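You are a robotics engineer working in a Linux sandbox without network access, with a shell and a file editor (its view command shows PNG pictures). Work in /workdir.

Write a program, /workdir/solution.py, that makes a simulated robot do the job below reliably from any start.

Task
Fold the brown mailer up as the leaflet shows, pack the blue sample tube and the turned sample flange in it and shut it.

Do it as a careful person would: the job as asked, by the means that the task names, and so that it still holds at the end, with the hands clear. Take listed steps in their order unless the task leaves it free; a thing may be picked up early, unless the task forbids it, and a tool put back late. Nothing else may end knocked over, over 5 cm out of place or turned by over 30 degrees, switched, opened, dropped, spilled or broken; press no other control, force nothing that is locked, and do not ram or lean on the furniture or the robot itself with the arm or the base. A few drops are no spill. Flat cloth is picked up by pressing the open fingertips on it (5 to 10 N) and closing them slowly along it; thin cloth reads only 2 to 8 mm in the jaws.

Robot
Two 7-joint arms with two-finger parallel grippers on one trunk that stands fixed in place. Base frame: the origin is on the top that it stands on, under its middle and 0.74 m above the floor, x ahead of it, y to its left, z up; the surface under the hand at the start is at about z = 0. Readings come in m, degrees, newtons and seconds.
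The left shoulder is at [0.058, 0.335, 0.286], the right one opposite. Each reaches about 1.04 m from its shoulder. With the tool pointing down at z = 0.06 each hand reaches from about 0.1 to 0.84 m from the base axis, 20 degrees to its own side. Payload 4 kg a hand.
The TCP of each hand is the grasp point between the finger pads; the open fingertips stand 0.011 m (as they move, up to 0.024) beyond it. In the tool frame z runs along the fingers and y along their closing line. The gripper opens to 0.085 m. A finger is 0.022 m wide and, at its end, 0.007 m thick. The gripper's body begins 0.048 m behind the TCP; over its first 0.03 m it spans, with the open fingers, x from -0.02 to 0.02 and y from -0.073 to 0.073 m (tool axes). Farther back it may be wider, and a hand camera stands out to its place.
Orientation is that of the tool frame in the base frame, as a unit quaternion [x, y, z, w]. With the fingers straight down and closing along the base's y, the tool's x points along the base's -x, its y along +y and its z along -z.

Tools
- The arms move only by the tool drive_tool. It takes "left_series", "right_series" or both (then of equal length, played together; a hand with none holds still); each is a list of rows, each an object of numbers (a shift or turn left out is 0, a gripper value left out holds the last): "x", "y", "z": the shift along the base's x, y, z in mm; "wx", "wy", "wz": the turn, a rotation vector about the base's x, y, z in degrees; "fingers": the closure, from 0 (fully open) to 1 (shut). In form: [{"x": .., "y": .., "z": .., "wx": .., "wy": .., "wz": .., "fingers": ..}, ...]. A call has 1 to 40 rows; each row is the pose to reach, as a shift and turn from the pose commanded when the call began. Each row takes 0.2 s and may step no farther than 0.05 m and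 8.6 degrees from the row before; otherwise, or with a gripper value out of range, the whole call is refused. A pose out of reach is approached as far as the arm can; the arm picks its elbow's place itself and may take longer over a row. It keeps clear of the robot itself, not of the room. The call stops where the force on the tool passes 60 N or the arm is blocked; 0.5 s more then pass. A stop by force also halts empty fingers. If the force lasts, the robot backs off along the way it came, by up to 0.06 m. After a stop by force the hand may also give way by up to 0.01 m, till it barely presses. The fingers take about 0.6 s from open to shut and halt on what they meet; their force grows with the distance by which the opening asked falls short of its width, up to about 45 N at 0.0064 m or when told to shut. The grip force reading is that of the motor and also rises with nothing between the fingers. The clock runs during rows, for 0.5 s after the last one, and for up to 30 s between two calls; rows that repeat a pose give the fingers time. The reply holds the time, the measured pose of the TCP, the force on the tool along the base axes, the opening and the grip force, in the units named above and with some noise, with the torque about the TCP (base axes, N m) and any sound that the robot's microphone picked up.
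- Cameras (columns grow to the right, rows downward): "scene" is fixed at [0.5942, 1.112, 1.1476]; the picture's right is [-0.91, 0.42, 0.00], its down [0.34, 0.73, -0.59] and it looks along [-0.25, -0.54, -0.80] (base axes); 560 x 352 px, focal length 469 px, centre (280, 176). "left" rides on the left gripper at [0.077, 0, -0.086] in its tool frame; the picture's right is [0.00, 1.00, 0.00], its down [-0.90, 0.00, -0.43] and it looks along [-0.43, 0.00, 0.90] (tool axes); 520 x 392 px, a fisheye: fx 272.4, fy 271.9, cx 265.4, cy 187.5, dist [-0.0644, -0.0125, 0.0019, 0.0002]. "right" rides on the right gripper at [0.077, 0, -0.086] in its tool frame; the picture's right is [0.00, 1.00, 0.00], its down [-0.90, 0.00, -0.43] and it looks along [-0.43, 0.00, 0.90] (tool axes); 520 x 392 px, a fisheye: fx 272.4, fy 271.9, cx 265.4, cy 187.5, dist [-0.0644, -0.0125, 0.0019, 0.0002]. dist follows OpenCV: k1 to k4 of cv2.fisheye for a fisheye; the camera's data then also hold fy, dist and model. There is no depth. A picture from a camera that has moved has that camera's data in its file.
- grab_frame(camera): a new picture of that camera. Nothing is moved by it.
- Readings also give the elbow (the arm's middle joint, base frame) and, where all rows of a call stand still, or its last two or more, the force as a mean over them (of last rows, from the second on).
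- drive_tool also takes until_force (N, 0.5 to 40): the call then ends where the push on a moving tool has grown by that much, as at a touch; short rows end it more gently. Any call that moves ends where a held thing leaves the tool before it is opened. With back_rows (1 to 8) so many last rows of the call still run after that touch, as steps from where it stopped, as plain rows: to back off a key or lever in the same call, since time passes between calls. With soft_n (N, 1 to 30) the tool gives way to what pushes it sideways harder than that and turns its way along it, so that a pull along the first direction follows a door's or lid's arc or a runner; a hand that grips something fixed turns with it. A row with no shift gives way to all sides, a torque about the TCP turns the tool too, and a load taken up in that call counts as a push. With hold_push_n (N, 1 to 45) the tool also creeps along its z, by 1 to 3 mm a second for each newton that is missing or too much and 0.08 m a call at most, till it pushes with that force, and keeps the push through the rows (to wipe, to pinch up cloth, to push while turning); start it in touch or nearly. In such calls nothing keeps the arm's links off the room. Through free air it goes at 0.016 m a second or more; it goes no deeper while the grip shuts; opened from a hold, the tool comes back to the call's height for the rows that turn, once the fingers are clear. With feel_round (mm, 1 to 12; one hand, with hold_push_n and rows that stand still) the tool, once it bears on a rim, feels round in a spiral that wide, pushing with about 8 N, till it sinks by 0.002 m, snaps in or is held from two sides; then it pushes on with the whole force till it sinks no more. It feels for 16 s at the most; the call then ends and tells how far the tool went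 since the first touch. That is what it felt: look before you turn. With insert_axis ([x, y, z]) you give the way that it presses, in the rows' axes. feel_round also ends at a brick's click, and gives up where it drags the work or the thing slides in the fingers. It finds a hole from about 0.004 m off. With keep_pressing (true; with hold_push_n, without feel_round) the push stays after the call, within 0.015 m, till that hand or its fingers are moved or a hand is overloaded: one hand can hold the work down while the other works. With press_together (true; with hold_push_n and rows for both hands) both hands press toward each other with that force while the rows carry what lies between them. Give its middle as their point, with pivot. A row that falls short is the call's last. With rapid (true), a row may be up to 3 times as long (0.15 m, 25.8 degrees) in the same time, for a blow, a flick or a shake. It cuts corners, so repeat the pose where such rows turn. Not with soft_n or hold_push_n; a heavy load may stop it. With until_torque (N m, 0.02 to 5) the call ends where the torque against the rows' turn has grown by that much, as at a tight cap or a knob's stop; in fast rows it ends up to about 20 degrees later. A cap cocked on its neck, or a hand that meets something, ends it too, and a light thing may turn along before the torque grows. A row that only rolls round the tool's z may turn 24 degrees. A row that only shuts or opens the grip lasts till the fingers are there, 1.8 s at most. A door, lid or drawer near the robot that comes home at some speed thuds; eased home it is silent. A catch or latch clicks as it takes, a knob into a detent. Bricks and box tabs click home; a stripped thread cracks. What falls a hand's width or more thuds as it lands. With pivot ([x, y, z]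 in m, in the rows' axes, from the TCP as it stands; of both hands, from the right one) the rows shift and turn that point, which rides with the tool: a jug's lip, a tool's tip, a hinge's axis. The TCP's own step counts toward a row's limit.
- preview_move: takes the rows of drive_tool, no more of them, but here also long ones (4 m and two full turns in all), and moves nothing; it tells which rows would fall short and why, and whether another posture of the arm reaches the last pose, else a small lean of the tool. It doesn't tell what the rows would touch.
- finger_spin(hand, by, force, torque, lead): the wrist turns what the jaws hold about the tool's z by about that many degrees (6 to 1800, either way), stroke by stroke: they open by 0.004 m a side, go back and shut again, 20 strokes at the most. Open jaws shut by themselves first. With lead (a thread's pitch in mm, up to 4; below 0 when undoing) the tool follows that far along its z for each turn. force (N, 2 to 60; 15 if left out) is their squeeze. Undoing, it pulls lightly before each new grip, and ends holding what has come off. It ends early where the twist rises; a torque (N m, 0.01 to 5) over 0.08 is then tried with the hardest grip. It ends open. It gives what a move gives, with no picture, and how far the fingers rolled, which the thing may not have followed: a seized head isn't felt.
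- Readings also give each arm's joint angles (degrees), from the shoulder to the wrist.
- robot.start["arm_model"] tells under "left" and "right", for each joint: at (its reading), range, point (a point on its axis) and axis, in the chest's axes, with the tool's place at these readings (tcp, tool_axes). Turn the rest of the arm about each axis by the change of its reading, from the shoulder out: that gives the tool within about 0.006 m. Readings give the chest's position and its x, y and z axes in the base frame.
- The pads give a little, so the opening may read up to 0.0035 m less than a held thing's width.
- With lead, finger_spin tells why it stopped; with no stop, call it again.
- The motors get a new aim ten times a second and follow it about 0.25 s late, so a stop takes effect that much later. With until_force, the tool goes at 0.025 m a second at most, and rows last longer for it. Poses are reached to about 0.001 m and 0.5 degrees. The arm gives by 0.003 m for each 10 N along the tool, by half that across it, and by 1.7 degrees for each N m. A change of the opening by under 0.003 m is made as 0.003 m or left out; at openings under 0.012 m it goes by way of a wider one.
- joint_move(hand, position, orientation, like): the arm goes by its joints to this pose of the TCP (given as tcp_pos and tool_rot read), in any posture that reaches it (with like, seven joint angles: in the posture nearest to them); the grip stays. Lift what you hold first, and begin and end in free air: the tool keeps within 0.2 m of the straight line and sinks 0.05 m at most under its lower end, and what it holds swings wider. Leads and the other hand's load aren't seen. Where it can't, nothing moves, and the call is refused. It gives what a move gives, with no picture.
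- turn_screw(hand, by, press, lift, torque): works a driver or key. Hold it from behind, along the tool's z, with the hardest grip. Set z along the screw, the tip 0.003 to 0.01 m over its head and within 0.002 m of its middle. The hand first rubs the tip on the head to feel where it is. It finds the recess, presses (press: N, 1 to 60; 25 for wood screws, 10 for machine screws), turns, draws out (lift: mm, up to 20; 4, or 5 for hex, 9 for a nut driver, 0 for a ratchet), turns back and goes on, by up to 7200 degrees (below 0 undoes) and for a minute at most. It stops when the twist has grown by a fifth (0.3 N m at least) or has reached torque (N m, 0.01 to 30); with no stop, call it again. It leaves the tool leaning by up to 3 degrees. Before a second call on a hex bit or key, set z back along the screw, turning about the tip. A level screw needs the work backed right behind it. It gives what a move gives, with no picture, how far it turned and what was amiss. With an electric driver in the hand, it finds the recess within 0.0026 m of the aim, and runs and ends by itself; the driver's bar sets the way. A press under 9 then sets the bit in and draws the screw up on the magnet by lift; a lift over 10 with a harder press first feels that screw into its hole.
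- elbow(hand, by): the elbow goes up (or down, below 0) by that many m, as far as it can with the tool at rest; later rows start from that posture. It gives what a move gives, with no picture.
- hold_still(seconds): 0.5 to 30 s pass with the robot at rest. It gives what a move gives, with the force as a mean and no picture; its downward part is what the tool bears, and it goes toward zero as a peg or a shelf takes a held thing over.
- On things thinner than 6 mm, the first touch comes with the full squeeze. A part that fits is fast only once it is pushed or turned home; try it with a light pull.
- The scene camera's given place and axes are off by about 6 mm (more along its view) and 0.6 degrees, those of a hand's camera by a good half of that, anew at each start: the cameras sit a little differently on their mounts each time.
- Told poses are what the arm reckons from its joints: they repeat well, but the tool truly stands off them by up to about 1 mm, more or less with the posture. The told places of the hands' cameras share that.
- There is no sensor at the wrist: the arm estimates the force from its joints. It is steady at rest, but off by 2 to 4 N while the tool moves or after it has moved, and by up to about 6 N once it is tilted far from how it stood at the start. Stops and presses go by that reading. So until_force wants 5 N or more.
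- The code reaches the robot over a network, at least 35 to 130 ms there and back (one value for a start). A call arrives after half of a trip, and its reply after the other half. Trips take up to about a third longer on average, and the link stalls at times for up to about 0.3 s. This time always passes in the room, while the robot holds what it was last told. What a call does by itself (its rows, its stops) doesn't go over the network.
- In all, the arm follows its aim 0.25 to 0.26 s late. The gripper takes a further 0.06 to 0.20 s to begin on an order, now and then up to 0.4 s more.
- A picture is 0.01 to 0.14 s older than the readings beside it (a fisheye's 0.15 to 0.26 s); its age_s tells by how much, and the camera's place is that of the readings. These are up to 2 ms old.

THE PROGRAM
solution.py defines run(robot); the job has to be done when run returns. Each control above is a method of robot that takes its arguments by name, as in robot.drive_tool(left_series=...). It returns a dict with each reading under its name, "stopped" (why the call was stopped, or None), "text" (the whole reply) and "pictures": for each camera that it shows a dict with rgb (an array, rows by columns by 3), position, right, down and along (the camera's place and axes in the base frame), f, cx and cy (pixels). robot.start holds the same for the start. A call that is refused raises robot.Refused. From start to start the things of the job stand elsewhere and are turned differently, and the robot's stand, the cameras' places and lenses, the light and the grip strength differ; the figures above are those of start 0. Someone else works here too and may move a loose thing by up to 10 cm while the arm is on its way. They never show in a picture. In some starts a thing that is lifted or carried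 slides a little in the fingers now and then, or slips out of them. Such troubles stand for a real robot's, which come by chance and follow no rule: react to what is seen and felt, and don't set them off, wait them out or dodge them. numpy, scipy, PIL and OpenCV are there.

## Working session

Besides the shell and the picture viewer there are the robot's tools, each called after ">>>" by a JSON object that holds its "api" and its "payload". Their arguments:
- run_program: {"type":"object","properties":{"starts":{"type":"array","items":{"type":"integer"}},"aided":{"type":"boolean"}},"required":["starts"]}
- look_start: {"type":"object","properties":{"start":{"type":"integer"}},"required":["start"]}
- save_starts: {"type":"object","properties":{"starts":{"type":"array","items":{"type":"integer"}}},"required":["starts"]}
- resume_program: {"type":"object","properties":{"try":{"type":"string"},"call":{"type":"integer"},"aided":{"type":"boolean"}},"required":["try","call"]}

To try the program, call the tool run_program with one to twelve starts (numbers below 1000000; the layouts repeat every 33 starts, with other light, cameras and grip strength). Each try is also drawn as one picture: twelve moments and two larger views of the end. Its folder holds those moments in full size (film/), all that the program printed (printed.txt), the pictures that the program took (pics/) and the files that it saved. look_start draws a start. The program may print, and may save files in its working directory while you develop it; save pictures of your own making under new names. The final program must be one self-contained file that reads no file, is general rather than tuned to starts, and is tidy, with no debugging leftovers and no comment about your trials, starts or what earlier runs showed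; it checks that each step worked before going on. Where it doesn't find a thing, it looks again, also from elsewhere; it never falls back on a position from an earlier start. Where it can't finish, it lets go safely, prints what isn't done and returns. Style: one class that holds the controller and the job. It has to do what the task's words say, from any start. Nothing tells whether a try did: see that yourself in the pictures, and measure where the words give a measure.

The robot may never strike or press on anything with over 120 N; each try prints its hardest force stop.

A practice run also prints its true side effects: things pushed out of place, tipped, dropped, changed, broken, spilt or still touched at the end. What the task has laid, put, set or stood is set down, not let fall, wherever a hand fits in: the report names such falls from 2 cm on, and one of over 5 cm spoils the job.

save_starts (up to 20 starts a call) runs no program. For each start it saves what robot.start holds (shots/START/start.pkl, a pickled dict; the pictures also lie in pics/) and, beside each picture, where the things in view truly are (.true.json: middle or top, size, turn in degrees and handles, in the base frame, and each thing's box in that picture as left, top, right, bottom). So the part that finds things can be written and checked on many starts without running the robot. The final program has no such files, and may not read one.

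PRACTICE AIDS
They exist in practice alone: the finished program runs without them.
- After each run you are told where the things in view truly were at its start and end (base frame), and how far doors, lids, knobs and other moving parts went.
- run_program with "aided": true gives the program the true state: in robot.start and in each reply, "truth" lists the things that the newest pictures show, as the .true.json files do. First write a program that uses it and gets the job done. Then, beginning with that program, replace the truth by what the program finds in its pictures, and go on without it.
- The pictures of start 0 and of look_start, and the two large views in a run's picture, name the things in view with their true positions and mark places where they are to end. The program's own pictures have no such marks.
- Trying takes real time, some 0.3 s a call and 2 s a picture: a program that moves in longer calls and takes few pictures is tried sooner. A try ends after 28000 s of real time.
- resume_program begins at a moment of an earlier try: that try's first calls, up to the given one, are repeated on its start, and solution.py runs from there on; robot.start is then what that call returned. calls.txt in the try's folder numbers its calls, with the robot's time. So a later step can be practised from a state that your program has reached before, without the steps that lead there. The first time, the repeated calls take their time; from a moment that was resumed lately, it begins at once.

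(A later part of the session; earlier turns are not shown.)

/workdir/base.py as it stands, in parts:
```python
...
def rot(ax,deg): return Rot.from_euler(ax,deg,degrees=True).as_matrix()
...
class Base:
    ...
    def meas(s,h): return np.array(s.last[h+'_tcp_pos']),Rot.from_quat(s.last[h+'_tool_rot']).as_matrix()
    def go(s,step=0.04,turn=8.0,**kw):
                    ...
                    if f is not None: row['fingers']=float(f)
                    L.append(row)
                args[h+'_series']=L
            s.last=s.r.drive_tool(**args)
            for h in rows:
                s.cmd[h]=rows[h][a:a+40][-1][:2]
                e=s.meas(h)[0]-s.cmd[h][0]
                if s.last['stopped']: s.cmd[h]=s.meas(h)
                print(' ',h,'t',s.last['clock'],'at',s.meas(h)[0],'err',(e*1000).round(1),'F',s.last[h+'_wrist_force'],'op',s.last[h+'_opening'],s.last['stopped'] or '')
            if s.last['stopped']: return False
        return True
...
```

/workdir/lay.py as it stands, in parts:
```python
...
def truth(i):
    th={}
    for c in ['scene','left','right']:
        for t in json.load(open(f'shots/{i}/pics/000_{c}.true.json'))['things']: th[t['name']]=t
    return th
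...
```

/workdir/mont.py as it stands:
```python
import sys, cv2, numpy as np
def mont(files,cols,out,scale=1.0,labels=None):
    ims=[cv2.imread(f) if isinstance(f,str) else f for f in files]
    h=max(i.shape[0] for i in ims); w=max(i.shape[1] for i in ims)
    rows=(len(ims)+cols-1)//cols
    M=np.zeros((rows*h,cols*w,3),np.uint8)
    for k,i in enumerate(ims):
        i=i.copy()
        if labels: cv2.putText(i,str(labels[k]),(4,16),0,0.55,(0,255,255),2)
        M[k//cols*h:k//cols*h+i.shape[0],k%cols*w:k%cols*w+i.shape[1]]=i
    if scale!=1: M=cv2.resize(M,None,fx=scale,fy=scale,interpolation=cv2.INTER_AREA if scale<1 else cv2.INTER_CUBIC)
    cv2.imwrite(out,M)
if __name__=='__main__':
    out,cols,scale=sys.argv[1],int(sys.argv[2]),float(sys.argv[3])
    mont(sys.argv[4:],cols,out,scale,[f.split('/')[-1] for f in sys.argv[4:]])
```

View /workdir/v/a.png

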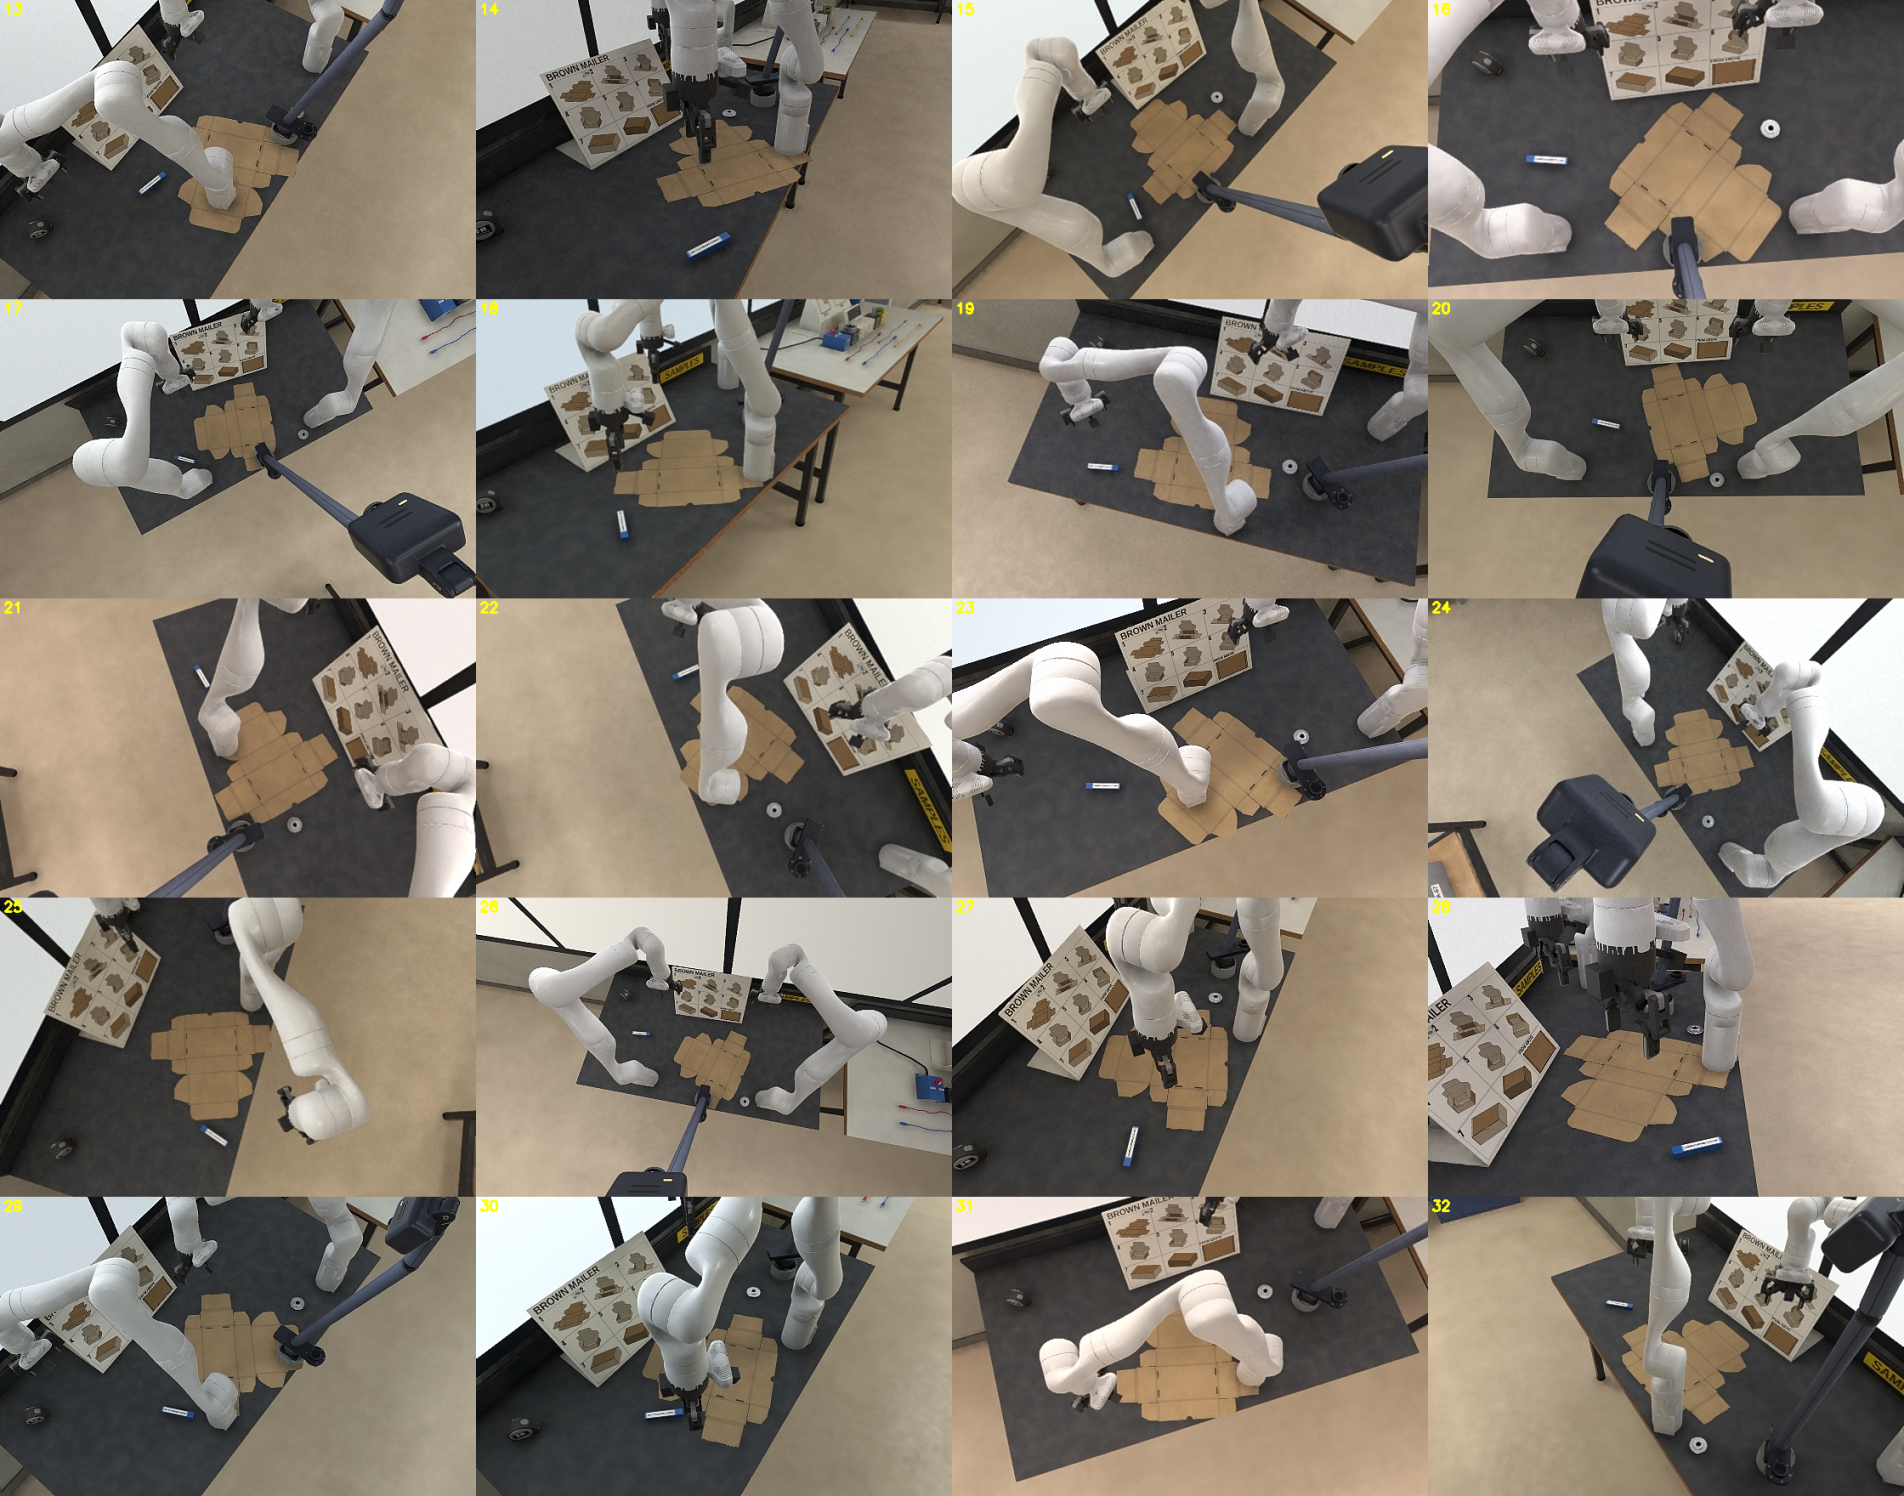

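```bash
cd /workdir; cat >> base.py <<'E'
SHORT={'front wall':'F','back wall':'B','lid':'Lid','tuck flap':'T','left front ear':'lfe','right front ear':'rfe','left back ear':'lbe','right back ear':'rbe','left outer wall':'lo','left wall top':'lt','left inner wall':'li','right outer wall':'ro','right wall top':'rt','right inner wall':'ri','left lid wing':'lw','right lid wing':'rw'}
def things(rep): return {t['name']:t for t in (rep.get('truth') or [])}
def state(rep):
    th=things(rep); m=th.get('brown mailer',{})
    return f"box {m.get('centre')} yaw {m.get('yaw')} tilt {m.get('tilt')} "+' '.join(f"{v}={th['brown mailer '+k]['now']:.0f}" for k,v in SHORT.items() if 'brown mailer '+k in th)
def tool(z,x):
    z=np.array(z,float); z/=np.linalg.norm(z); x=np.array(x,float); x-=z*(x@z); x/=np.linalg.norm(x)
    return np.c_[x,np.cross(z,x),z]
E
python3 -c "
from lay import *
th=truth(20)
for n in th: print(n,th[n].get('centre'),th[n].get('axis'),th[n].get('yaw'))"
cat > job.py <<'E'
def run(robot):
    b=Base(robot)
    th=things(robot.start); m=th['brown mailer']; c=np.array(m['centre'])*[1,1,0]
    B=rot('z',m['yaw']); W=lambda x,y,z:c+B@np.array([x,y,z])/1000
    # tool x along box -y (camera outside) for left; along +y for right
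    RL=B@tool([0,0,-1],[0,-1,0]); RR=B@tool([0,-0.4,-1],[0,1,0])
    b.go(left=[(W(30,-200,200),RL,1)],right=[(W(0,120,200),RR,1)])
    b.go(left=[(W(30,-145,40),RL,1)],right=[(W(0,40,20)-RR[:,2]*0.024,RR,1)])
    print(state(b.last))
    b.go(left=[(W(30,-145,15),RL,1)],until_force=6,step=0.002)
    b.go(right=[(W(0,40,-5)-RR[:,2]*0.024,RR,1)],until_force=12,step=0.002)
    b.last=robot.hold_still(seconds=0.5); print(b.last['text'])
    robot.grab_frame(camera='scene'); r=robot.grab_frame(camera='left'); print(state(r))
E
cat base.py job.py > solution.py
```

```text
brown mailer [0.242, -0.069, 0.002] None -166.0
blue sample tube [0.227, 0.211, 0.01] None -104.0
brown mailer inside None None -166.0
turned sample flange [0.01, -0.205, 0.009] None 124.0
brown mailer left front ear [0.342, 0.048, 0.002] [0.25, -0.97, 0.0] None
leaflet [0.579, -0.062, 0.133] None -87.0
brown mailer left inner wall [0.439, -0.019, 0.002] [0.25, -0.97, 0.0] None
brown mailer left wall top [0.406, -0.027, 0.002] [0.25, -0.97, 0.0] None
brown mailer left outer wall [0.372, -0.036, 0.002] [0.25, -0.97, 0.0] None
brown mailer left lid wing [0.398, -0.215, 0.002] [0.25, -0.97, 0.0] None
brown mailer lid [0.286, -0.243, 0.002] [-0.97, -0.25, 0.0] None
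brown mailer tuck flap [0.307, -0.326, 0.002] [-0.97, -0.25, 0.0] None
brown mailer front wall [0.219, 0.018, 0.002] [0.97, 0.25, 0.0] None
brown mailer left back ear [0.386, -0.125, 0.002] [0.25, -0.97, 0.0] None
brown mailer back wall [0.264, -0.157, 0.002] [-0.97, -0.25, 0.0] None
brown mailer right lid wing [0.174, -0.272, 0.002] [-0.25, 0.97, 0.0] None
```

>>> {"api": "run_program", "payload": {"starts": [20], "aided": true}}

```text
start 20: the program ran to its end; ended at 14 s after 7 calls; force stops 0; side effects: mailer is still touched; picture: runs/004_start20/film.png
truly, at the start (base frame, m): brown mailer middle [0.242, -0.069, 0.002], turned -166.0 degrees; blue sample tube middle [0.227, 0.211, 0.01], turned -104.0 degrees; brown mailer inside top [0.243, -0.073, 0.003], turned -166.0 degrees; turned sample flange middle [0.01, -0.205, 0.009], turned 124.0 degrees; brown mailer left front ear middle [0.342, 0.048, 0.002], turned to -0.0 degrees (shut 90.0, open 0.0); leaflet middle [0.579, -0.062, 0.133], turned -87.0 degrees; brown mailer left inner wall middle [0.439, -0.019, 0.002], turned to 0.0 degrees (shut 90.0, open 0.0); brown mailer left wall top middle [0.406, -0.027, 0.002], turned to 0.0 degrees (shut 90.0, open 0.0); brown mailer left outer wall middle [0.372, -0.036, 0.002], turned to -0.0 degrees (shut 90.0, open 0.0); brown mailer left lid wing middle [0.398, -0.215, 0.002], turned to 0.0 degrees (shut 90.0, open 0.0); brown mailer lid middle [0.286, -0.243, 0.002], turned to -0.0 degrees (shut 90.0, open 0.0); brown mailer tuck flap middle [0.307, -0.326, 0.002], turned to -0.0 degrees (shut 90.0, open 0.0); brown mailer front wall middle [0.219, 0.018, 0.002], turned to 0.0 degrees (shut 90.0, open 0.0); brown mailer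 left back ear middle [0.386, -0.125, 0.002], turned to 0.0 degrees (shut 90.0, open 0.0); brown mailer back wall middle [0.264, -0.157, 0.002], turned to -0.0 degrees (shut 90.0, open 0.0); brown mailer right lid wing middle [0.174, -0.272, 0.002], turned to 0.0 degrees (shut 90.0, open 0.0)
truly, at the end (base frame, m): brown mailer middle [0.242, -0.069, 0.002], turned -166.0 degrees; blue sample tube middle [0.227, 0.211, 0.01], turned -104.0 degrees; brown mailer inside top [0.243, -0.073, 0.003], turned -166.0 degrees; turned sample flange middle [0.01, -0.205, 0.009], turned 124.0 degrees; brown mailer back wall middle [0.264, -0.157, 0.002], turned to 0.0 degrees (shut 90.0, open 0.0); brown mailer front wall middle [0.219, 0.018, 0.002], turned to -0.0 degrees (shut 90.0, open 0.0); brown mailer right front ear middle [0.097, -0.014, 0.002], turned to -0.0 degrees (shut 90.0, open 0.0); brown mailer lid middle [0.286, -0.243, 0.002], turned to -0.0 degrees (shut 90.0, open 0.0); brown mailer left back ear middle [0.386, -0.125, 0.002], turned to 0.0 degrees (shut 90.0, open 0.0); brown mailer right back ear middle [0.141, -0.187, 0.002], turned to 0.0 degrees (shut 90.0, open 0.0); brown mailer left outer wall middle [0.372, -0.036, 0.002], turned to 0.0 degrees (shut 90.0, open 0.0); brown mailer right outer wall middle [0.111, -0.103, 0.002], turned to 0.0 degrees (shut 90.0, open 0.0); brown mailer left front ear middle [0.342, 0.048, 0.002], turned to -0.0 degrees (shut 90.0, open 0.0); brown mailer left lid wing middle [0.398, -0.216, 0.002], turned to 0.0 degrees (shut 90.0, open 0.0); brown mailer right lid wing middle [0.174, -0.273, 0.002], turned to 0.0 degrees (shut 90.0, open 0.0); brown mailer left wall top middle [0.406, -0.028, 0.002], turned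 to -0.0 degrees (shut 90.0, open 0.0)
truly, parts that move: brown mailer left front ear turns from 90 (shut) to 0 (open) degrees: -0 at the start, -0 to -0 on the way, -0 at the end; brown mailer left inner wall turns from 90 (shut) to 0 (open) degrees: 0 at the start, 0 to 0 on the way, 0 at the end; brown mailer left wall top turns from 90 (shut) to 0 (open) degrees: 0 at the start, 0 to 0 on the way, -0 at the end; brown mailer left outer wall turns from 90 (shut) to 0 (open) degrees: -0 at the start, -0 to -0 on the way, 0 at the end; brown mailer left lid wing turns from 90 (shut) to 0 (open) degrees: 0 at the start, 0 to 0 on the way, 0 at the end; brown mailer lid turns from 90 (shut) to 0 (open) degrees: -0 at the start, -0 to -0 on the way, -0 at the end; brown mailer tuck flap turns from 90 (shut) to 0 (open) degrees: -0 at the start, -0 to -0 on the way, -0 at the end; brown mailer front wall turns from 90 (shut) to 0 (open) degrees: 0 at the start, 0 to 0 on the way, -0 at the end
  left t 3.5 at [0.1647 0.1182 0.2001] err [0.2 0.4 0.1] F [-0.9, -1.0, -0.1] op 0.0 
  right t 3.5 at [ 0.2709 -0.1851  0.2003] err [-0.1  0.3  0.3] F [0.2, -3.0, 0.5] op 0.0 
  left t 6.8 at [0.1777 0.0646 0.0397] err [-0.1  0.2 -0.3] F [-1.2, -0.2, 1.1] op 0.0 
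  right t 6.8 at [ 0.2542 -0.1162  0.0428] err [0.4 0.3 0.5] F [0.5, -2.6, 0.8] op 0.0 
box [0.242, -0.069, 0.002] yaw -166.0 tilt 0 F=0 B=-0 Lid=-0 lfe=-0 rfe=-0 lbe=0 rbe=0 lo=-0 lt=0 ro=-0 lw=0 rw=0
  left t 9.6 at [0.1781 0.0653 0.0239] err [0.3 0.9 8.9] F [-0.9, 1.0, 1.8] op 0.0 stopped in row 11 (left hand): the force on the tool changed by as much as was asked; the commanded pose now lies on the row's line, as far along as the tool got
  right t 12.3 at [ 0.2541 -0.1166  0.0291] err [ 0.3 -0.1 11.8] F [0.0, -2.0, 1.5] op 0.0 stopped in row 11 (right hand): the force on the tool changed by as much as was asked; the commanded pose now lies on the row's line, as far along as the tool got
clock: 13.4
left_tcp_pos: [0.1783, 0.0651, 0.0239]
left_tool_rot: [0.616, 0.788, -0.001, 0.0]
left_wrist_force: [-0.6, 0.9, 1.3]
left_mean force: [-0.58, 0.85, 1.25]
left_ft_torque: [-0.13, 0.28, 0.09]
left_opening: 0.0
left_finger_force: 17.8
left_joint angles: [37.9, 39.4, -38.1, 134.7, 63.2, 25.9, 126.2]
left_elbow: [0.2719, 0.1728, 0.6139]
right_tcp_pos: [0.2541, -0.1166, 0.0291]
right_tool_rot: [0.775, -0.604, -0.15, -0.112]
right_wrist_force: [-0.2, -2.1, 1.2]
right_mean force: [-0.04, -2.05, 1.24]
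right_ft_torque: [0.33, -0.02, 0.08]
right_opening: 0.0
right_finger_force: 12.0
right_joint angles: [170.9, -119.6, 48.5, 145.1, 84.4, 117.4, 158.9]
right_elbow: [0.425, -0.3811, 0.0819]
chest position: [0.0002, -0.0, 0.2857]
chest axes: [[1.0, 0.0, 0.0], [0.0, 1.0, 0.0], [0.0, 0.0, 1.0]]
box [0.242, -0.069, 0.002] yaw -166.0 tilt 0 F=-0 B=0 Lid=-0 lfe=-0 rfe=-0 lbe=0 rbe=0 lo=0 lt=-0 ro=0 lw=0 rw=0
```

```bash
cd /workdir; cat > kin.py <<'E'
import numpy as np
from scipy.spatial.transform import Rotation as Rot
class Arm:
    def __init__(s,model,chest):
        s.at=np.radians(model['at']); s.lim=np.radians(model['range'])
        s.pt=np.array(model['point'])+chest; s.ax=np.array(model['axis']); s.ax/=np.linalg.norm(s.ax,axis=1)[:,None]
        s.tcp=np.array(model['tcp'])+chest; s.R=Rot.from_matrix(np.array(model['tool_axes']).T).as_matrix()
    def fk(s,q):
        R=np.eye(3); t=np.zeros(3); P=[]; A=[]
        for a,p,d in zip(s.ax,s.pt,q-s.at):
            P.append(R@p+t); A.append(R@a)
            Q=Rot.from_rotvec(a*d).as_matrix(); t=t+R@(p-Q@p); R=R@Q
        return R@s.tcp+t,R@s.R,np.array(P),np.array(A)
    def ik(s,p,R,q,it=100):
        q=np.array(q,float)
        for _ in range(it):
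            x,Q,P,A=s.fk(q)
            e=np.r_[p-x,0.3*Rot.from_matrix(R@Q.T).as_rotvec()]
            J=np.r_[np.cross(A,x-P).T,0.3*A.T]
            Ji=J.T@np.linalg.inv(J@J.T+1e-4*np.eye(6))
            g=np.zeros(7); g[2]=-q[2]*0.3
            d=Ji@e+(np.eye(7)-Ji@J)@g
            q+=d*min(1,0.3/np.abs(d).max()); q[6]=(q[6]+np.pi)%(2*np.pi)-np.pi
            if np.abs(d).max()<1e-4: break
        return q,np.linalg.norm(e)
E
python3 - <<'E'
from kin import *; import pickle
np.set_printoptions(precision=4,suppress=True,linewidth=200)
s=pickle.load(open('shots/20/start.pkl','rb'))
for h in ('left','right'):
    a=Arm(s['arm_model'][h],np.array(s['chest position']))
    p,R,P,A=a.fk(np.zeros(7)); print(p,R,P,A,sep='\n')
    q={'left':[37.9, 39.4, -38.1, 134.7, 63.2, 25.9, 126.2],'right':[170.9, -119.6, 48.5, 145.1, 84.4, 117.4, 158.9]}[h]
    print(a.fk(np.radians(q))[0])
E
cat >> base.py <<'E'
def jump(b,h,p,R):
    a=Arm(b.model[h],b.chest); q0=np.radians([0,20,0,100,0,60,0]); sh=a.pt[0]; az=np.arctan2(p[1]-sh[1],p[0]-sh[0]); q0[0]=az*a.ax[0][2]
    q,e=a.ik(np.array(p),R,q0); print('jump',h,np.degrees(q).round(),round(e,4))
    b.last=b.r.joint_move(hand=h,position=[float(v) for v in p],orientation=[float(v) for v in Rot.from_matrix(R).as_quat()],like=[float(v) for v in np.degrees(q)])
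    b.cmd[h]=(np.array(p),R); print('   ',b.last['clock'],b.last[h+'_joint angles'],b.meas(h)[0]-p,b.last['stopped'])
E
cat > job.py <<'E'
def run(robot):
    b=Base(robot); b.model=robot.start['arm_model']; b.chest=np.array(robot.start['chest position'])
    th=things(robot.start); m=th['brown mailer']; c=np.array(m['centre'])*[1,1,0]
    B=rot('z',m['yaw']+0.4); W=lambda x,y,z:c+B@np.array([x,y,z])/1000
    def T(x,y,z,R,f=1): return (W(x,y,z)-R[:,2]*0.024,R,f)
    RL=B@tool([0,0,-1],[0,-1,0]); RR=B@tool([0.2,-0.2,-1],[-1,0,0])
    jump(b,'left',T(-30,-145,150,RL)[0],RL); jump(b,'right',T(-30,45,150,RR)[0],RR)
    b.go(left=[T(-30,-140,10,RL)],right=[T(-30,45,20,RR)])
    b.go(left=[T(-30,-140,0.5,RL)],right=[T(-30,45,2,RR)],step=0.004)
    print(state(b.last))
    b.go(left=[T(-30,-134,0.5,RL)],step=0.002)
    b.go(left=[T(-30,-131,0.5,RL)],step=0.002)
    print(state(b.last))
    for a in (5,10,20,40,60):
        r=61; b.go(left=[T(-30,-59-11-r*np.cos(np.radians(a)),0.5+r*np.sin(np.radians(a)),RL)],step=0.004)
        print(a,state(b.last))
    robot.grab_frame(camera='left')
    b.go(left=[T(-30,-59-12.5,45,RL)],step=0.004); print(state(b.last))
    b.go(left=[T(-30,-140,45,RL)],step=0.01); print(state(b.last))
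    b.last=robot.hold_still(seconds=5); print(state(b.last))
    robot.grab_frame(camera='left')
E
cat kin.py base.py job.py > solution.py
```

```text
[0.0603 0.3287 1.3303]
[[-1.     -0.0002 -0.    ]
 [ 0.0002 -1.     -0.0001]
 [-0.     -0.0001  1.    ]]
[[0.0602 0.33   0.1574]
 [0.0602 0.3353 0.2857]
 [0.0602 0.3418 0.4961]
 [0.0602 0.3354 0.7064]
 [0.0602 0.329  0.9148]
 [0.0602 0.3289 1.0208]
 [0.0603 0.3287 1.1882]]
[[ 0.      0.     -1.    ]
 [-0.      1.      0.    ]
 [ 0.     -0.      1.    ]
 [-0.      1.      0.0001]
 [-0.     -0.      1.    ]
 [ 0.0001  1.      0.0001]
 [-0.     -0.0001  1.    ]]
[0.1783 0.0647 0.0238]
[ 0.0604 -0.3286  1.3304]
[[-1.  0.  0.]
 [-0. -1. -0.]
 [ 0. -0.  1.]]
[[ 0.0602 -0.33    0.1574]
 [ 0.0602 -0.3354  0.2857]
 [ 0.0602 -0.3418  0.4962]
 [ 0.0602 -0.3354  0.7065]
 [ 0.0602 -0.329   0.9149]
 [ 0.0603 -0.3288  1.0209]
 [ 0.0604 -0.3286  1.1883]]
[[ 0.      0.      1.    ]
 [-0.0001  1.      0.    ]
 [-0.0001  0.     -1.    ]
 [-0.0001  1.      0.    ]
 [-0.0001  0.     -1.    ]
 [-0.      1.     -0.    ]
 [-0.      0.     -1.    ]]
[ 0.2546 -0.1165  0.0292]
```

>>> {"api": "run_program", "payload": {"starts": [20], "aided": true}}

```text
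start 20: the program ran to its end; ended at 45 s after 16 calls; force stops 0; side effects: mailer is still touched; picture: runs/005_start20/film.png
truly, at the start (base frame, m): brown mailer middle [0.242, -0.069, 0.002], turned -166.0 degrees; blue sample tube middle [0.227, 0.211, 0.01], turned -104.0 degrees; brown mailer inside top [0.243, -0.073, 0.003], turned -166.0 degrees; turned sample flange middle [0.01, -0.205, 0.009], turned 124.0 degrees; brown mailer left front ear middle [0.342, 0.048, 0.002], turned to -0.0 degrees (shut 90.0, open 0.0); leaflet middle [0.579, -0.062, 0.133], turned -87.0 degrees; brown mailer left inner wall middle [0.439, -0.019, 0.002], turned to 0.0 degrees (shut 90.0, open 0.0); brown mailer left wall top middle [0.406, -0.027, 0.002], turned to 0.0 degrees (shut 90.0, open 0.0); brown mailer left outer wall middle [0.372, -0.036, 0.002], turned to -0.0 degrees (shut 90.0, open 0.0); brown mailer left lid wing middle [0.398, -0.215, 0.002], turned to 0.0 degrees (shut 90.0, open 0.0); brown mailer lid middle [0.286, -0.243, 0.002], turned to -0.0 degrees (shut 90.0, open 0.0); brown mailer tuck flap middle [0.307, -0.326, 0.002], turned to -0.0 degrees (shut 90.0, open 0.0); brown mailer front wall middle [0.219, 0.018, 0.002], turned to 0.0 degrees (shut 90.0, open 0.0); brown mailer left back ear middle [0.386, -0.125, 0.002], turned to 0.0 degrees (shut 90.0, open 0.0); brown mailer back wall middle [0.264, -0.157, 0.002], turned to -0.0 degrees (shut 90.0, open 0.0); brown mailer right lid wing middle [0.174, -0.272, 0.002], turned to 0.0 degrees (shut 90.0, open 0.0)
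truly, at the end (base frame, m): brown mailer middle [0.242, -0.072, 0.002], turned -165.0 degrees; blue sample tube middle [0.227, 0.211, 0.01], turned -104.0 degrees; brown mailer inside top [0.243, -0.076, 0.003], turned -165.0 degrees; turned sample flange middle [0.01, -0.205, 0.009], turned 124.0 degrees; brown mailer back wall middle [0.266, -0.16, 0.002], turned to 0.0 degrees (shut 90.0, open 0.0); brown mailer front wall middle [0.218, 0.014, 0.008], turned to 12.7 degrees (shut 90.0, open 0.0); brown mailer left back ear middle [0.387, -0.125, 0.002], turned to 0.0 degrees (shut 90.0, open 0.0); brown mailer left outer wall middle [0.372, -0.037, 0.002], turned to 0.7 degrees (shut 90.0, open 0.0); brown mailer left front ear middle [0.34, 0.046, 0.008], turned to -0.0 degrees (shut 90.0, open 0.0); brown mailer lid middle [0.289, -0.245, 0.002], turned to -0.0 degrees (shut 90.0, open 0.0); brown mailer left wall top middle [0.406, -0.028, 0.002], turned to 0.3 degrees (shut 90.0, open 0.0); brown mailer left lid wing middle [0.401, -0.216, 0.002], turned to 0.0 degrees (shut 90.0, open 0.0); brown mailer right back ear middle [0.144, -0.192, 0.002], turned to 0.0 degrees (shut 90.0, open 0.0); brown mailer left inner wall middle [0.439, -0.019, 0.003], turned to 0.2 degrees (shut 90.0, open 0.0); brown mailer right outer wall middle [0.112, -0.108, 0.002], turned to 0.5 degrees (shut 90.0, open 0.0); brown mailer right front ear middle [0.097, -0.02, 0.008], turned to -0.0 degrees (shut 90.0, open 0.0)
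truly, parts that move: brown mailer left front ear turns from 90 (shut) to 0 (open) degrees: -0 at the start, -0 to -0 on the way, -0 at the end; brown mailer left inner wall turns from 90 (shut) to 0 (open) degrees: 0 at the start, 0 to 0.2 on the way, 0.2 at the end; brown mailer left wall top turns from 90 (shut) to 0 (open) degrees: 0 at the start, 0 to 0.3 on the way, 0.3 at the end; brown mailer left outer wall turns from 90 (shut) to 0 (open) degrees: -0 at the start, -0 to 0.9 on the way, 0.7 at the end; brown mailer left lid wing turns from 90 (shut) to 0 (open) degrees: 0 at the start, 0 to 0 on the way, 0 at the end; brown mailer lid turns from 90 (shut) to 0 (open) degrees: -0 at the start, -0 to -0 on the way, -0 at the end; brown mailer tuck flap turns from 90 (shut) to 0 (open) degrees: -0 at the start, -0 to -0 on the way, -0 at the end; brown mailer front wall turns from 90 (shut) to 0 (open) degrees: 0 at the start, 0 to 12.7 on the way, 12.7 at the end
 10.6, 2.3, 122.7, -0.4, 46.8, -159.0] [ 0.0001 -0.0001  0.0003] None
jump right [ 31.  17.   0. 117. -17.  55.  -4.] 0.0
    23.2 [32.3, 16.8, 1.9, 117.0, -17.2, 55.2, -3.7] [-0.0004 -0.0002 -0.0002] None
  left t 24.7 at [0.2362 0.0745 0.0343] err [-0.   0.4  0.3] F [-1.6, 0.3, 1.1] op 0.0 
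  right t 24.7 at [ 0.2873 -0.109   0.0432] err [-0.6 -0.5  0.1] F [0.4, -1.7, 0.7] op 0.0 
  left t 26.3 at [0.2364 0.0739 0.0239] err [ 0.2 -0.2 -0.6] F [-2.0, -0.1, 0.9] op 0.0 
  right t 26.3 at [ 0.2876 -0.1085  0.028 ] err [-0.3 -0.   2.9] F [-1.3, -1.2, 9.3] op 0.0 
box [0.242, -0.069, 0.002] yaw -166.0 tilt 0 F=-0 B=0 Lid=-0 lfe=0 rfe=-0 lbe=0 rbe=0 lo=0 lt=-0 li=-0 ro=0 lw=0
  left t 27.5 at [0.2376 0.0678 0.0242] err [-0.1 -0.5 -0.3] F [-1.6, 1.3, -0.6] op 0.0 
  left t 28.4 at [0.2384 0.067  0.0243] err [-0.1  1.7 -0.2] F [-2.0, 3.6, 1.2] op 0.0 
box [0.242, -0.069, 0.002] yaw -166.0 tilt 0 F=-0 B=0 Lid=-0 lfe=0 rfe=-0 lbe=0 rbe=0 lo=0 lt=-0 li=-0 ro=0 lw=0
  left t 29.4 at [0.2381 0.0663 0.029 ] err [-0.4  1.2 -0.8] F [-1.9, 2.6, -0.2] op 0.0 
5 box [0.242, -0.07, 0.002] yaw -166.0 tilt 0 F=2 B=0 Lid=-0 lfe=0 rfe=-0 lbe=0 rbe=0 lo=0 lt=-0 li=-0 ro=0 lw=0
  left t 30.4 at [0.2382 0.0663 0.0339] err [-0.5  1.9 -1.2] F [-1.8, 5.0, -1.5] op 0.0 
10 box [0.242, -0.07, 0.003] yaw -166.0 tilt 2 F=3 B=2 Lid=-0 lfe=0 rfe=-0 lbe=0 rbe=0 lo=0 lt=-0 li=-0 ro=0 lw=0
  left t 31.6 at [0.2385 0.0649 0.0447] err [-0.9  3.1 -0.7] F [-2.4, 5.9, -0.7] op 0.0 
20 box [0.242, -0.07, 0.006] yaw -166.0 tilt 4 F=5 B=4 Lid=-0 lfe=0 rfe=-0 lbe=0 rbe=0 lo=0 lt=-0 li=-0 ro=0 lw=0
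  left t 33.4 at [0.2389 0.0588 0.0616] err [-3.1  7.3 -2.1] F [-5.8, 12.2, 0.8] op 0.0 
40 box [0.242, -0.072, 0.009] yaw -165.0 tilt 7 F=12 B=7 Lid=0 lfe=0 rfe=-0 lbe=0 rbe=0 lo=1 lt=-0 li=-0 ro=1 lw=0
  left t 35.1 at [0.246  0.0359 0.0771] err [-0.1  0.1 -0.2] F [-0.9, 0.6, 0.9] op 0.0 
60 box [0.242, -0.073, 0.002] yaw -165.0 tilt 0 F=13 B=0 Lid=-0 lfe=-0 rfe=-0 lbe=0 rbe=0 lo=1 lt=0 li=0 ro=1 lw=0
  left t 37.4 at [0.2529 0.0079 0.0686] err [-0.4  0.2 -0.4] F [-1.8, 1.2, -0.4] op 0.0 
box [0.242, -0.072, 0.002] yaw -165.0 tilt 0 F=13 B=0 Lid=-0 lfe=-0 rfe=-0 lbe=0 rbe=0 lo=1 lt=0 li=0 ro=1 lw=0
  left t 39.4 at [0.2363 0.0747 0.0689] err [ 0.1  0.6 -0.1] F [-1.0, -0.7, 0.7] op 0.0 
box [0.242, -0.072, 0.002] yaw -165.0 tilt 0 F=13 B=0 Lid=-0 lfe=-0 rfe=-0 lbe=0 rbe=0 lo=1 lt=0 li=0 ro=1 lw=0
box [0.242, -0.072, 0.002] yaw -165.0 tilt 0 F=13 B=0 Lid=-0 lfe=-0 rfe=-0 lbe=0 rbe=0 lo=1 lt=0 li=0 ro=0 lw=0
```

```bash
cd /workdir; sed -i "s/print(' ',h,'t'/if s.verb: print(' ',h,'t'/; s/s.n=0/s.n=0; s.verb=True/" base.py
cat > job.py <<'E'
def run(robot):
    b=Base(robot); b.model=robot.start['arm_model']; b.chest=np.array(robot.start['chest position']); b.verb=False
    th=things(robot.start); m=th['brown mailer']; c=np.array(m['centre'])*[1,1,0]
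    B=rot('z',m['yaw']+0.4); W=lambda x,y,z:c+B@np.array([x,y,z])/1000
    def T(x,y,z,R,f=1): return (W(x,y,z)-R[:,2]*0.024,R,f)
    def rep(s): print(s,state(b.last).split('Lid')[0],B.T@b.last['left_wrist_force'],b.last['right_wrist_force'][2],(B.T@(b.meas('left')[0]-b.cmd['left'][0])*1000).round(1),b.last['stopped'] or '')
    RL=B@tool([0,0.1,-1],[0,-1,0]); RR=B@tool([0.3,-0.1,-1],[-1,0,0])
    jump(b,'left',T(30,-145,150,RL)[0],RL); jump(b,'right',T(-40,10,150,RR)[0],RR)
    RL=B@tool([0,0,-1],[0,-1,0])
    b.go(left=[T(25,-140,10,RL)],right=[T(-40,10,20,RR)])
    b.go(left=[T(25,-140,0.5,RL)],right=[T(-40,10,1,RR)],step=0.004)
    b.go(left=[T(25,-131,0.5,RL)],step=0.002); rep('touch')
    for a in (5,10,20,30,40,50):
        r=61; b.go(left=[T(25,-59-11-r*np.cos(np.radians(a)),0.5+r*np.sin(np.radians(a))*0.85,RL)],step=0.004); rep(a)
    b.go(left=[T(25,-140,40,RL)],step=0.01); rep('rel')
    def push(a,r=48):
        a=np.radians(a); y=-59-r*np.cos(a)-1.5*np.sin(a); z=1.5+r*np.sin(a)-1.5*np.cos(a)
        return T(25,y-11,z,RL)
    b.go(left=[T(25,-140,30,RL),T(25,-70-21.5,30,RL)],step=0.01); rep('70')
    b.go(left=[T(25,-140,30,RL)],step=0.01); rep('rel')
    b.go(left=[T(25,-71.5,40,RL)],step=0.01); rep('90')
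    b.go(left=[T(25,-140,40,RL)],step=0.01); rep('rel')
    for a in (100,110,120,135):
        b.go(left=[push(80)]+[push(k) for k in range(90,a+1,5)],step=0.01); rep(a)
        b.go(left=[push(k) for k in range(a,80,-5)]+[T(25,-140,45,RL)],step=0.01); rep('rel')
    b.last=robot.hold_still(seconds=10); rep('10s')
    b.last=robot.hold_still(seconds=30); rep('40s')
    robot.grab_frame(camera='left'); robot.grab_frame(camera='right')
E
cat kin.py base.py job.py > solution.py
```

```text
(no output)
```

>>> {"api": "run_program", "payload": {"starts": [20], "aided": true}}

```text
start 20: the program ran to its end; ended at 112 s after 28 calls; force stops 0; side effects: mailer is still touched; picture: runs/006_start20/film.png
truly, at the start (base frame, m): brown mailer middle [0.242, -0.069, 0.002], turned -166.0 degrees; blue sample tube middle [0.227, 0.211, 0.01], turned -104.0 degrees; brown mailer inside top [0.243, -0.073, 0.003], turned -166.0 degrees; turned sample flange middle [0.01, -0.205, 0.009], turned 124.0 degrees; brown mailer left front ear middle [0.342, 0.048, 0.002], turned to -0.0 degrees (shut 90.0, open 0.0); leaflet middle [0.579, -0.062, 0.133], turned -87.0 degrees; brown mailer left inner wall middle [0.439, -0.019, 0.002], turned to 0.0 degrees (shut 90.0, open 0.0); brown mailer left wall top middle [0.406, -0.027, 0.002], turned to 0.0 degrees (shut 90.0, open 0.0); brown mailer left outer wall middle [0.372, -0.036, 0.002], turned to -0.0 degrees (shut 90.0, open 0.0); brown mailer left lid wing middle [0.398, -0.215, 0.002], turned to 0.0 degrees (shut 90.0, open 0.0); brown mailer lid middle [0.286, -0.243, 0.002], turned to -0.0 degrees (shut 90.0, open 0.0); brown mailer tuck flap middle [0.307, -0.326, 0.002], turned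 to -0.0 degrees (shut 90.0, open 0.0); brown mailer front wall middle [0.219, 0.018, 0.002], turned to 0.0 degrees (shut 90.0, open 0.0); brown mailer left back ear middle [0.386, -0.125, 0.002], turned to 0.0 degrees (shut 90.0, open 0.0); brown mailer back wall middle [0.264, -0.157, 0.002], turned to -0.0 degrees (shut 90.0, open 0.0); brown mailer right lid wing middle [0.174, -0.272, 0.002], turned to 0.0 degrees (shut 90.0, open 0.0)
truly, at the end (base frame, m): brown mailer middle [0.242, -0.069, 0.002], turned -166.0 degrees; blue sample tube middle [0.227, 0.211, 0.01], turned -104.0 degrees; brown mailer inside top [0.243, -0.073, 0.003], turned -166.0 degrees; turned sample flange middle [0.01, -0.205, 0.009], turned 124.0 degrees; brown mailer front wall middle [0.219, 0.018, 0.002], turned to 0.5 degrees (shut 90.0, open 0.0); brown mailer left outer wall middle [0.373, -0.036, 0.002], turned to 0.0 degrees (shut 90.0, open 0.0); brown mailer back wall middle [0.264, -0.157, 0.002], turned to 0.0 degrees (shut 90.0, open 0.0); brown mailer left back ear middle [0.386, -0.124, 0.002], turned to 0.0 degrees (shut 90.0, open 0.0); brown mailer left wall top middle [0.406, -0.027, 0.002], turned to -0.0 degrees (shut 90.0, open 0.0); brown mailer left front ear middle [0.342, 0.048, 0.002], turned to -0.0 degrees (shut 90.0, open 0.0); brown mailer right front ear middle [0.097, -0.014, 0.002], turned to -0.0 degrees (shut 90.0, open 0.0); brown mailer left inner wall middle [0.44, -0.019, 0.002], turned to -0.0 degrees (shut 90.0, open 0.0); brown mailer lid middle [0.286, -0.243, 0.002], turned to -0.0 degrees (shut 90.0, open 0.0); brown mailer left lid wing middle [0.398, -0.215, 0.002], turned to 0.0 degrees (shut 90.0, open 0.0); brown mailer right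 outer wall middle [0.111, -0.103, 0.002], turned to 0.0 degrees (shut 90.0, open 0.0); brown mailer right back ear middle [0.142, -0.187, 0.002], turned to 0.0 degrees (shut 90.0, open 0.0)
truly, parts that move: brown mailer left front ear turns from 90 (shut) to 0 (open) degrees: -0 at the start, -0 to -0 on the way, -0 at the end; brown mailer left inner wall turns from 90 (shut) to 0 (open) degrees: 0 at the start, 0 to 0 on the way, -0 at the end; brown mailer left wall top turns from 90 (shut) to 0 (open) degrees: 0 at the start, 0 to 0 on the way, -0 at the end; brown mailer left outer wall turns from 90 (shut) to 0 (open) degrees: -0 at the start, -0 to -0 on the way, 0 at the end; brown mailer left lid wing turns from 90 (shut) to 0 (open) degrees: 0 at the start, 0 to 0 on the way, 0 at the end; brown mailer lid turns from 90 (shut) to 0 (open) degrees: -0 at the start, -0 to -0 on the way, -0 at the end; brown mailer tuck flap turns from 90 (shut) to 0 (open) degrees: -0 at the start, -0 to -0 on the way, -0 at the end; brown mailer front wall turns from 90 (shut) to 0 (open) degrees: 0 at the start, 0 to 2.6 on the way, 0.5 at the end
68.6] [-0.0003  0.0004  0.0003] None
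jump right [ 38.  24.   0. 106. -13.  64. -16.] 0.0
    24.2 [38.2, 23.8, 0.3, 106.3, -13.2, 63.6, -15.4] [-0.0002 -0.0002  0.0001] None
touch box [0.242, -0.069, 0.002] yaw -166.0 tilt 0 F=0 B=0  [-0.8233 -3.6086  3.2   ] 10.5 [-0.2 -1.7  0.3] 
5 box [0.242, -0.069, 0.002] yaw -166.0 tilt 0 F=3 B=0  [ 1.8024 -2.6309 -0.8   ] 10.4 [ 0.2 -1.8 -1.2] 
10 box [0.242, -0.069, 0.002] yaw -166.0 tilt 0 F=1 B=0  [ 1.6139 -1.7565 -1.3   ] 10.5 [-0.4  0.1  0.3] 
20 box [0.242, -0.069, 0.002] yaw -166.0 tilt 0 F=1 B=0  [ 0.1558 -2.2081  0.2   ] 10.4 [0.1 0.3 0.1] 
30 box [0.242, -0.069, 0.002] yaw -166.0 tilt 0 F=1 B=0  [ 1.7932 -0.2539  0.4   ] 10.4 [-0.1  0.6  0.3] 
40 box [0.242, -0.069, 0.002] yaw -166.0 tilt 0 F=1 B=0  [0.9961 0.2605 0.6   ] 10.5 [-0.1  0.3 -0.2] 
50 box [0.242, -0.069, 0.002] yaw -166.0 tilt 0 F=1 B=0  [ 1.9516 -2.0497 -1.2   ] 10.5 [0.2 0.1 0.4] 
rel box [0.242, -0.069, 0.002] yaw -166.0 tilt 0 F=1 B=0  [ 0.3874 -0.0995 -1.2   ] 10.4 [ 0.4 -0.   0.4] 
70 box [0.242, -0.069, 0.002] yaw -166.0 tilt 0 F=1 B=0  [ 1.0353 -1.195  -0.1   ] 10.5 [-0.4  0.1  0.2] 
rel box [0.242, -0.069, 0.002] yaw -166.0 tilt 0 F=1 B=0  [ 0.9411 -0.7579 -0.5   ] 10.4 [ 0.1  0.6 -0.1] 
90 box [0.242, -0.069, 0.002] yaw -166.0 tilt 0 F=1 B=0  [ 3.144  -1.4267 -0.6   ] 10.5 [-0.3 -0.2  0.1] 
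rel box [0.242, -0.069, 0.002] yaw -166.0 tilt 0 F=0 B=0  [ 2.1558 -0.4503 -1.8   ] 10.4 [ 0.3  0.3 -0.1] 
100 box [0.242, -0.069, 0.002] yaw -166.0 tilt 0 F=0 B=0  [ 1.6806 -2.7029  0.9   ] 10.6 [ 0.1  0.3 -0.5] 
rel box [0.242, -0.069, 0.002] yaw -166.0 tilt 0 F=0 B=0  [ 2.1584 -0.038  -0.5   ] 10.4 [-0.   0.1  0.1] 
110 box [0.242, -0.069, 0.002] yaw -166.0 tilt 0 F=0 B=0  [ 1.1793 -1.4385  1.1   ] 10.4 [-0.1 -0.  -0.1] 
rel box [0.242, -0.069, 0.002] yaw -166.0 tilt 0 F=0 B=0  [ 1.7853 -1.4908  1.    ] 10.4 [ 0.5 -0.4  0.4] 
120 box [0.242, -0.069, 0.002] yaw -166.0 tilt 0 F=0 B=0  [ 1.5301  0.3298 -0.3   ] 10.4 [0.1 0.4 0.3] 
rel box [0.242, -0.069, 0.002] yaw -166.0 tilt 0 F=0 B=0  [ 1.2932 -2.6034  1.5   ] 10.4 [-0.2  0.   0. ] 
135 box [0.242, -0.069, 0.002] yaw -166.0 tilt 0 F=0 B=0  [ 2.466  -1.2526 -0.6   ] 10.3 [-0.2 -0.   0.3] 
rel box [0.242, -0.069, 0.002] yaw -166.0 tilt 0 F=0 B=0  [2.2578 0.3495 1.2   ] 10.4 [-0.1  0.2 -0.1] 
10s box [0.242, -0.069, 0.002] yaw -166.0 tilt 0 F=0 B=0  [2.2827 0.4463 1.    ] 10.4 [-0.1  0.3 -0.2] 
40s box [0.242, -0.069, 0.002] yaw -166.0 tilt 0 F=0 B=0  [2.3076 0.5432 1.1   ] 10.4 [-0.1  0.3 -0.2]
```

```bash
cd /workdir; head -12 $(ls -d runs/* | tail -1)/printed.txt
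```

```text
jump left [  65.    5.    0.  130.   -2.   39. -168.] 0.0
    16.2 [63.5, 4.8, -1.7, 130.3, -1.1, 39.1, -168.6] [-0.0003  0.0004  0.0003] None
jump right [ 38.  24.   0. 106. -13.  64. -16.] 0.0
    24.2 [38.2, 23.8, 0.3, 106.3, -13.2, 63.6, -15.4] [-0.0002 -0.0002  0.0001] None
touch box [0.242, -0.069, 0.002] yaw -166.0 tilt 0 F=0 B=0  [-0.8233 -3.6086  3.2   ] 10.5 [-0.2 -1.7  0.3] 
5 box [0.242, -0.069, 0.002] yaw -166.0 tilt 0 F=3 B=0  [ 1.8024 -2.6309 -0.8   ] 10.4 [ 0.2 -1.8 -1.2] 
10 box [0.242, -0.069, 0.002] yaw -166.0 tilt 0 F=1 B=0  [ 1.6139 -1.7565 -1.3   ] 10.5 [-0.4  0.1  0.3] 
20 box [0.242, -0.069, 0.002] yaw -166.0 tilt 0 F=1 B=0  [ 0.1558 -2.2081  0.2   ] 10.4 [0.1 0.3 0.1] 
30 box [0.242, -0.069, 0.002] yaw -166.0 tilt 0 F=1 B=0  [ 1.7932 -0.2539  0.4   ] 10.4 [-0.1  0.6  0.3] 
40 box [0.242, -0.069, 0.002] yaw -166.0 tilt 0 F=1 B=0  [0.9961 0.2605 0.6   ] 10.5 [-0.1  0.3 -0.2] 
50 box [0.242, -0.069, 0.002] yaw -166.0 tilt 0 F=1 B=0  [ 1.9516 -2.0497 -1.2   ] 10.5 [0.2 0.1 0.4] 
rel box [0.242, -0.069, 0.002] yaw -166.0 tilt 0 F=1 B=0  [ 0.3874 -0.0995 -1.2   ] 10.4 [ 0.4 -0.   0.4] 
```

```bash
cd /workdir; cat runs/006_start20/calls.txt | head -6
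python3 - <<'E'
s=open('job.py').read()
s=s.replace("""    th=things(robot.start); m=th['brown mailer']; c=np.array(m['centre'])*[1,1,0]
    B=rot('z',m['yaw']+0.4);""","""    c=np.array([0.242,-0.069,0]); B=rot('z',-165.6);""")
s=s.replace("""    jump(b,'left',T(30,-145,150,RL)[0],RL); jump(b,'right',T(-40,10,150,RR)[0],RR)\n""","")
s=s.replace("""    b.go(left=[T(25,-140,10,RL)],right=[T(-40,10,20,RR)])\n""","")
s=s.replace("T(-40,10,1,RR)","T(-40,10,-3,RR)").replace("T(25,-131,0.5,RL)","T(25,-128,0.5,RL)").replace("r=61;","r=58;").replace("r*np.sin(np.radians(a))*0.85","63*np.sin(np.radians(a))*0.9").replace("-59-11-r*np.cos(np.radians(a))","-59-11+5-63*np.cos(np.radians(a))")
s=s.replace("b.model=robot.start['arm_model']; b.chest=np.array(robot.start['chest position']); ","")
s=s.replace("    b.last=robot.hold_still(seconds=30); rep('40s')\n","")
open('job.py','w').write(s)
E
cat kin.py base.py job.py > solution.py
```

```text
1 16.2 s joint_move
2 24.2 s joint_move
3 25.6 s drive_tool
4 27.2 s drive_tool
5 28.8 s drive_tool
6 29.8 s drive_tool
```

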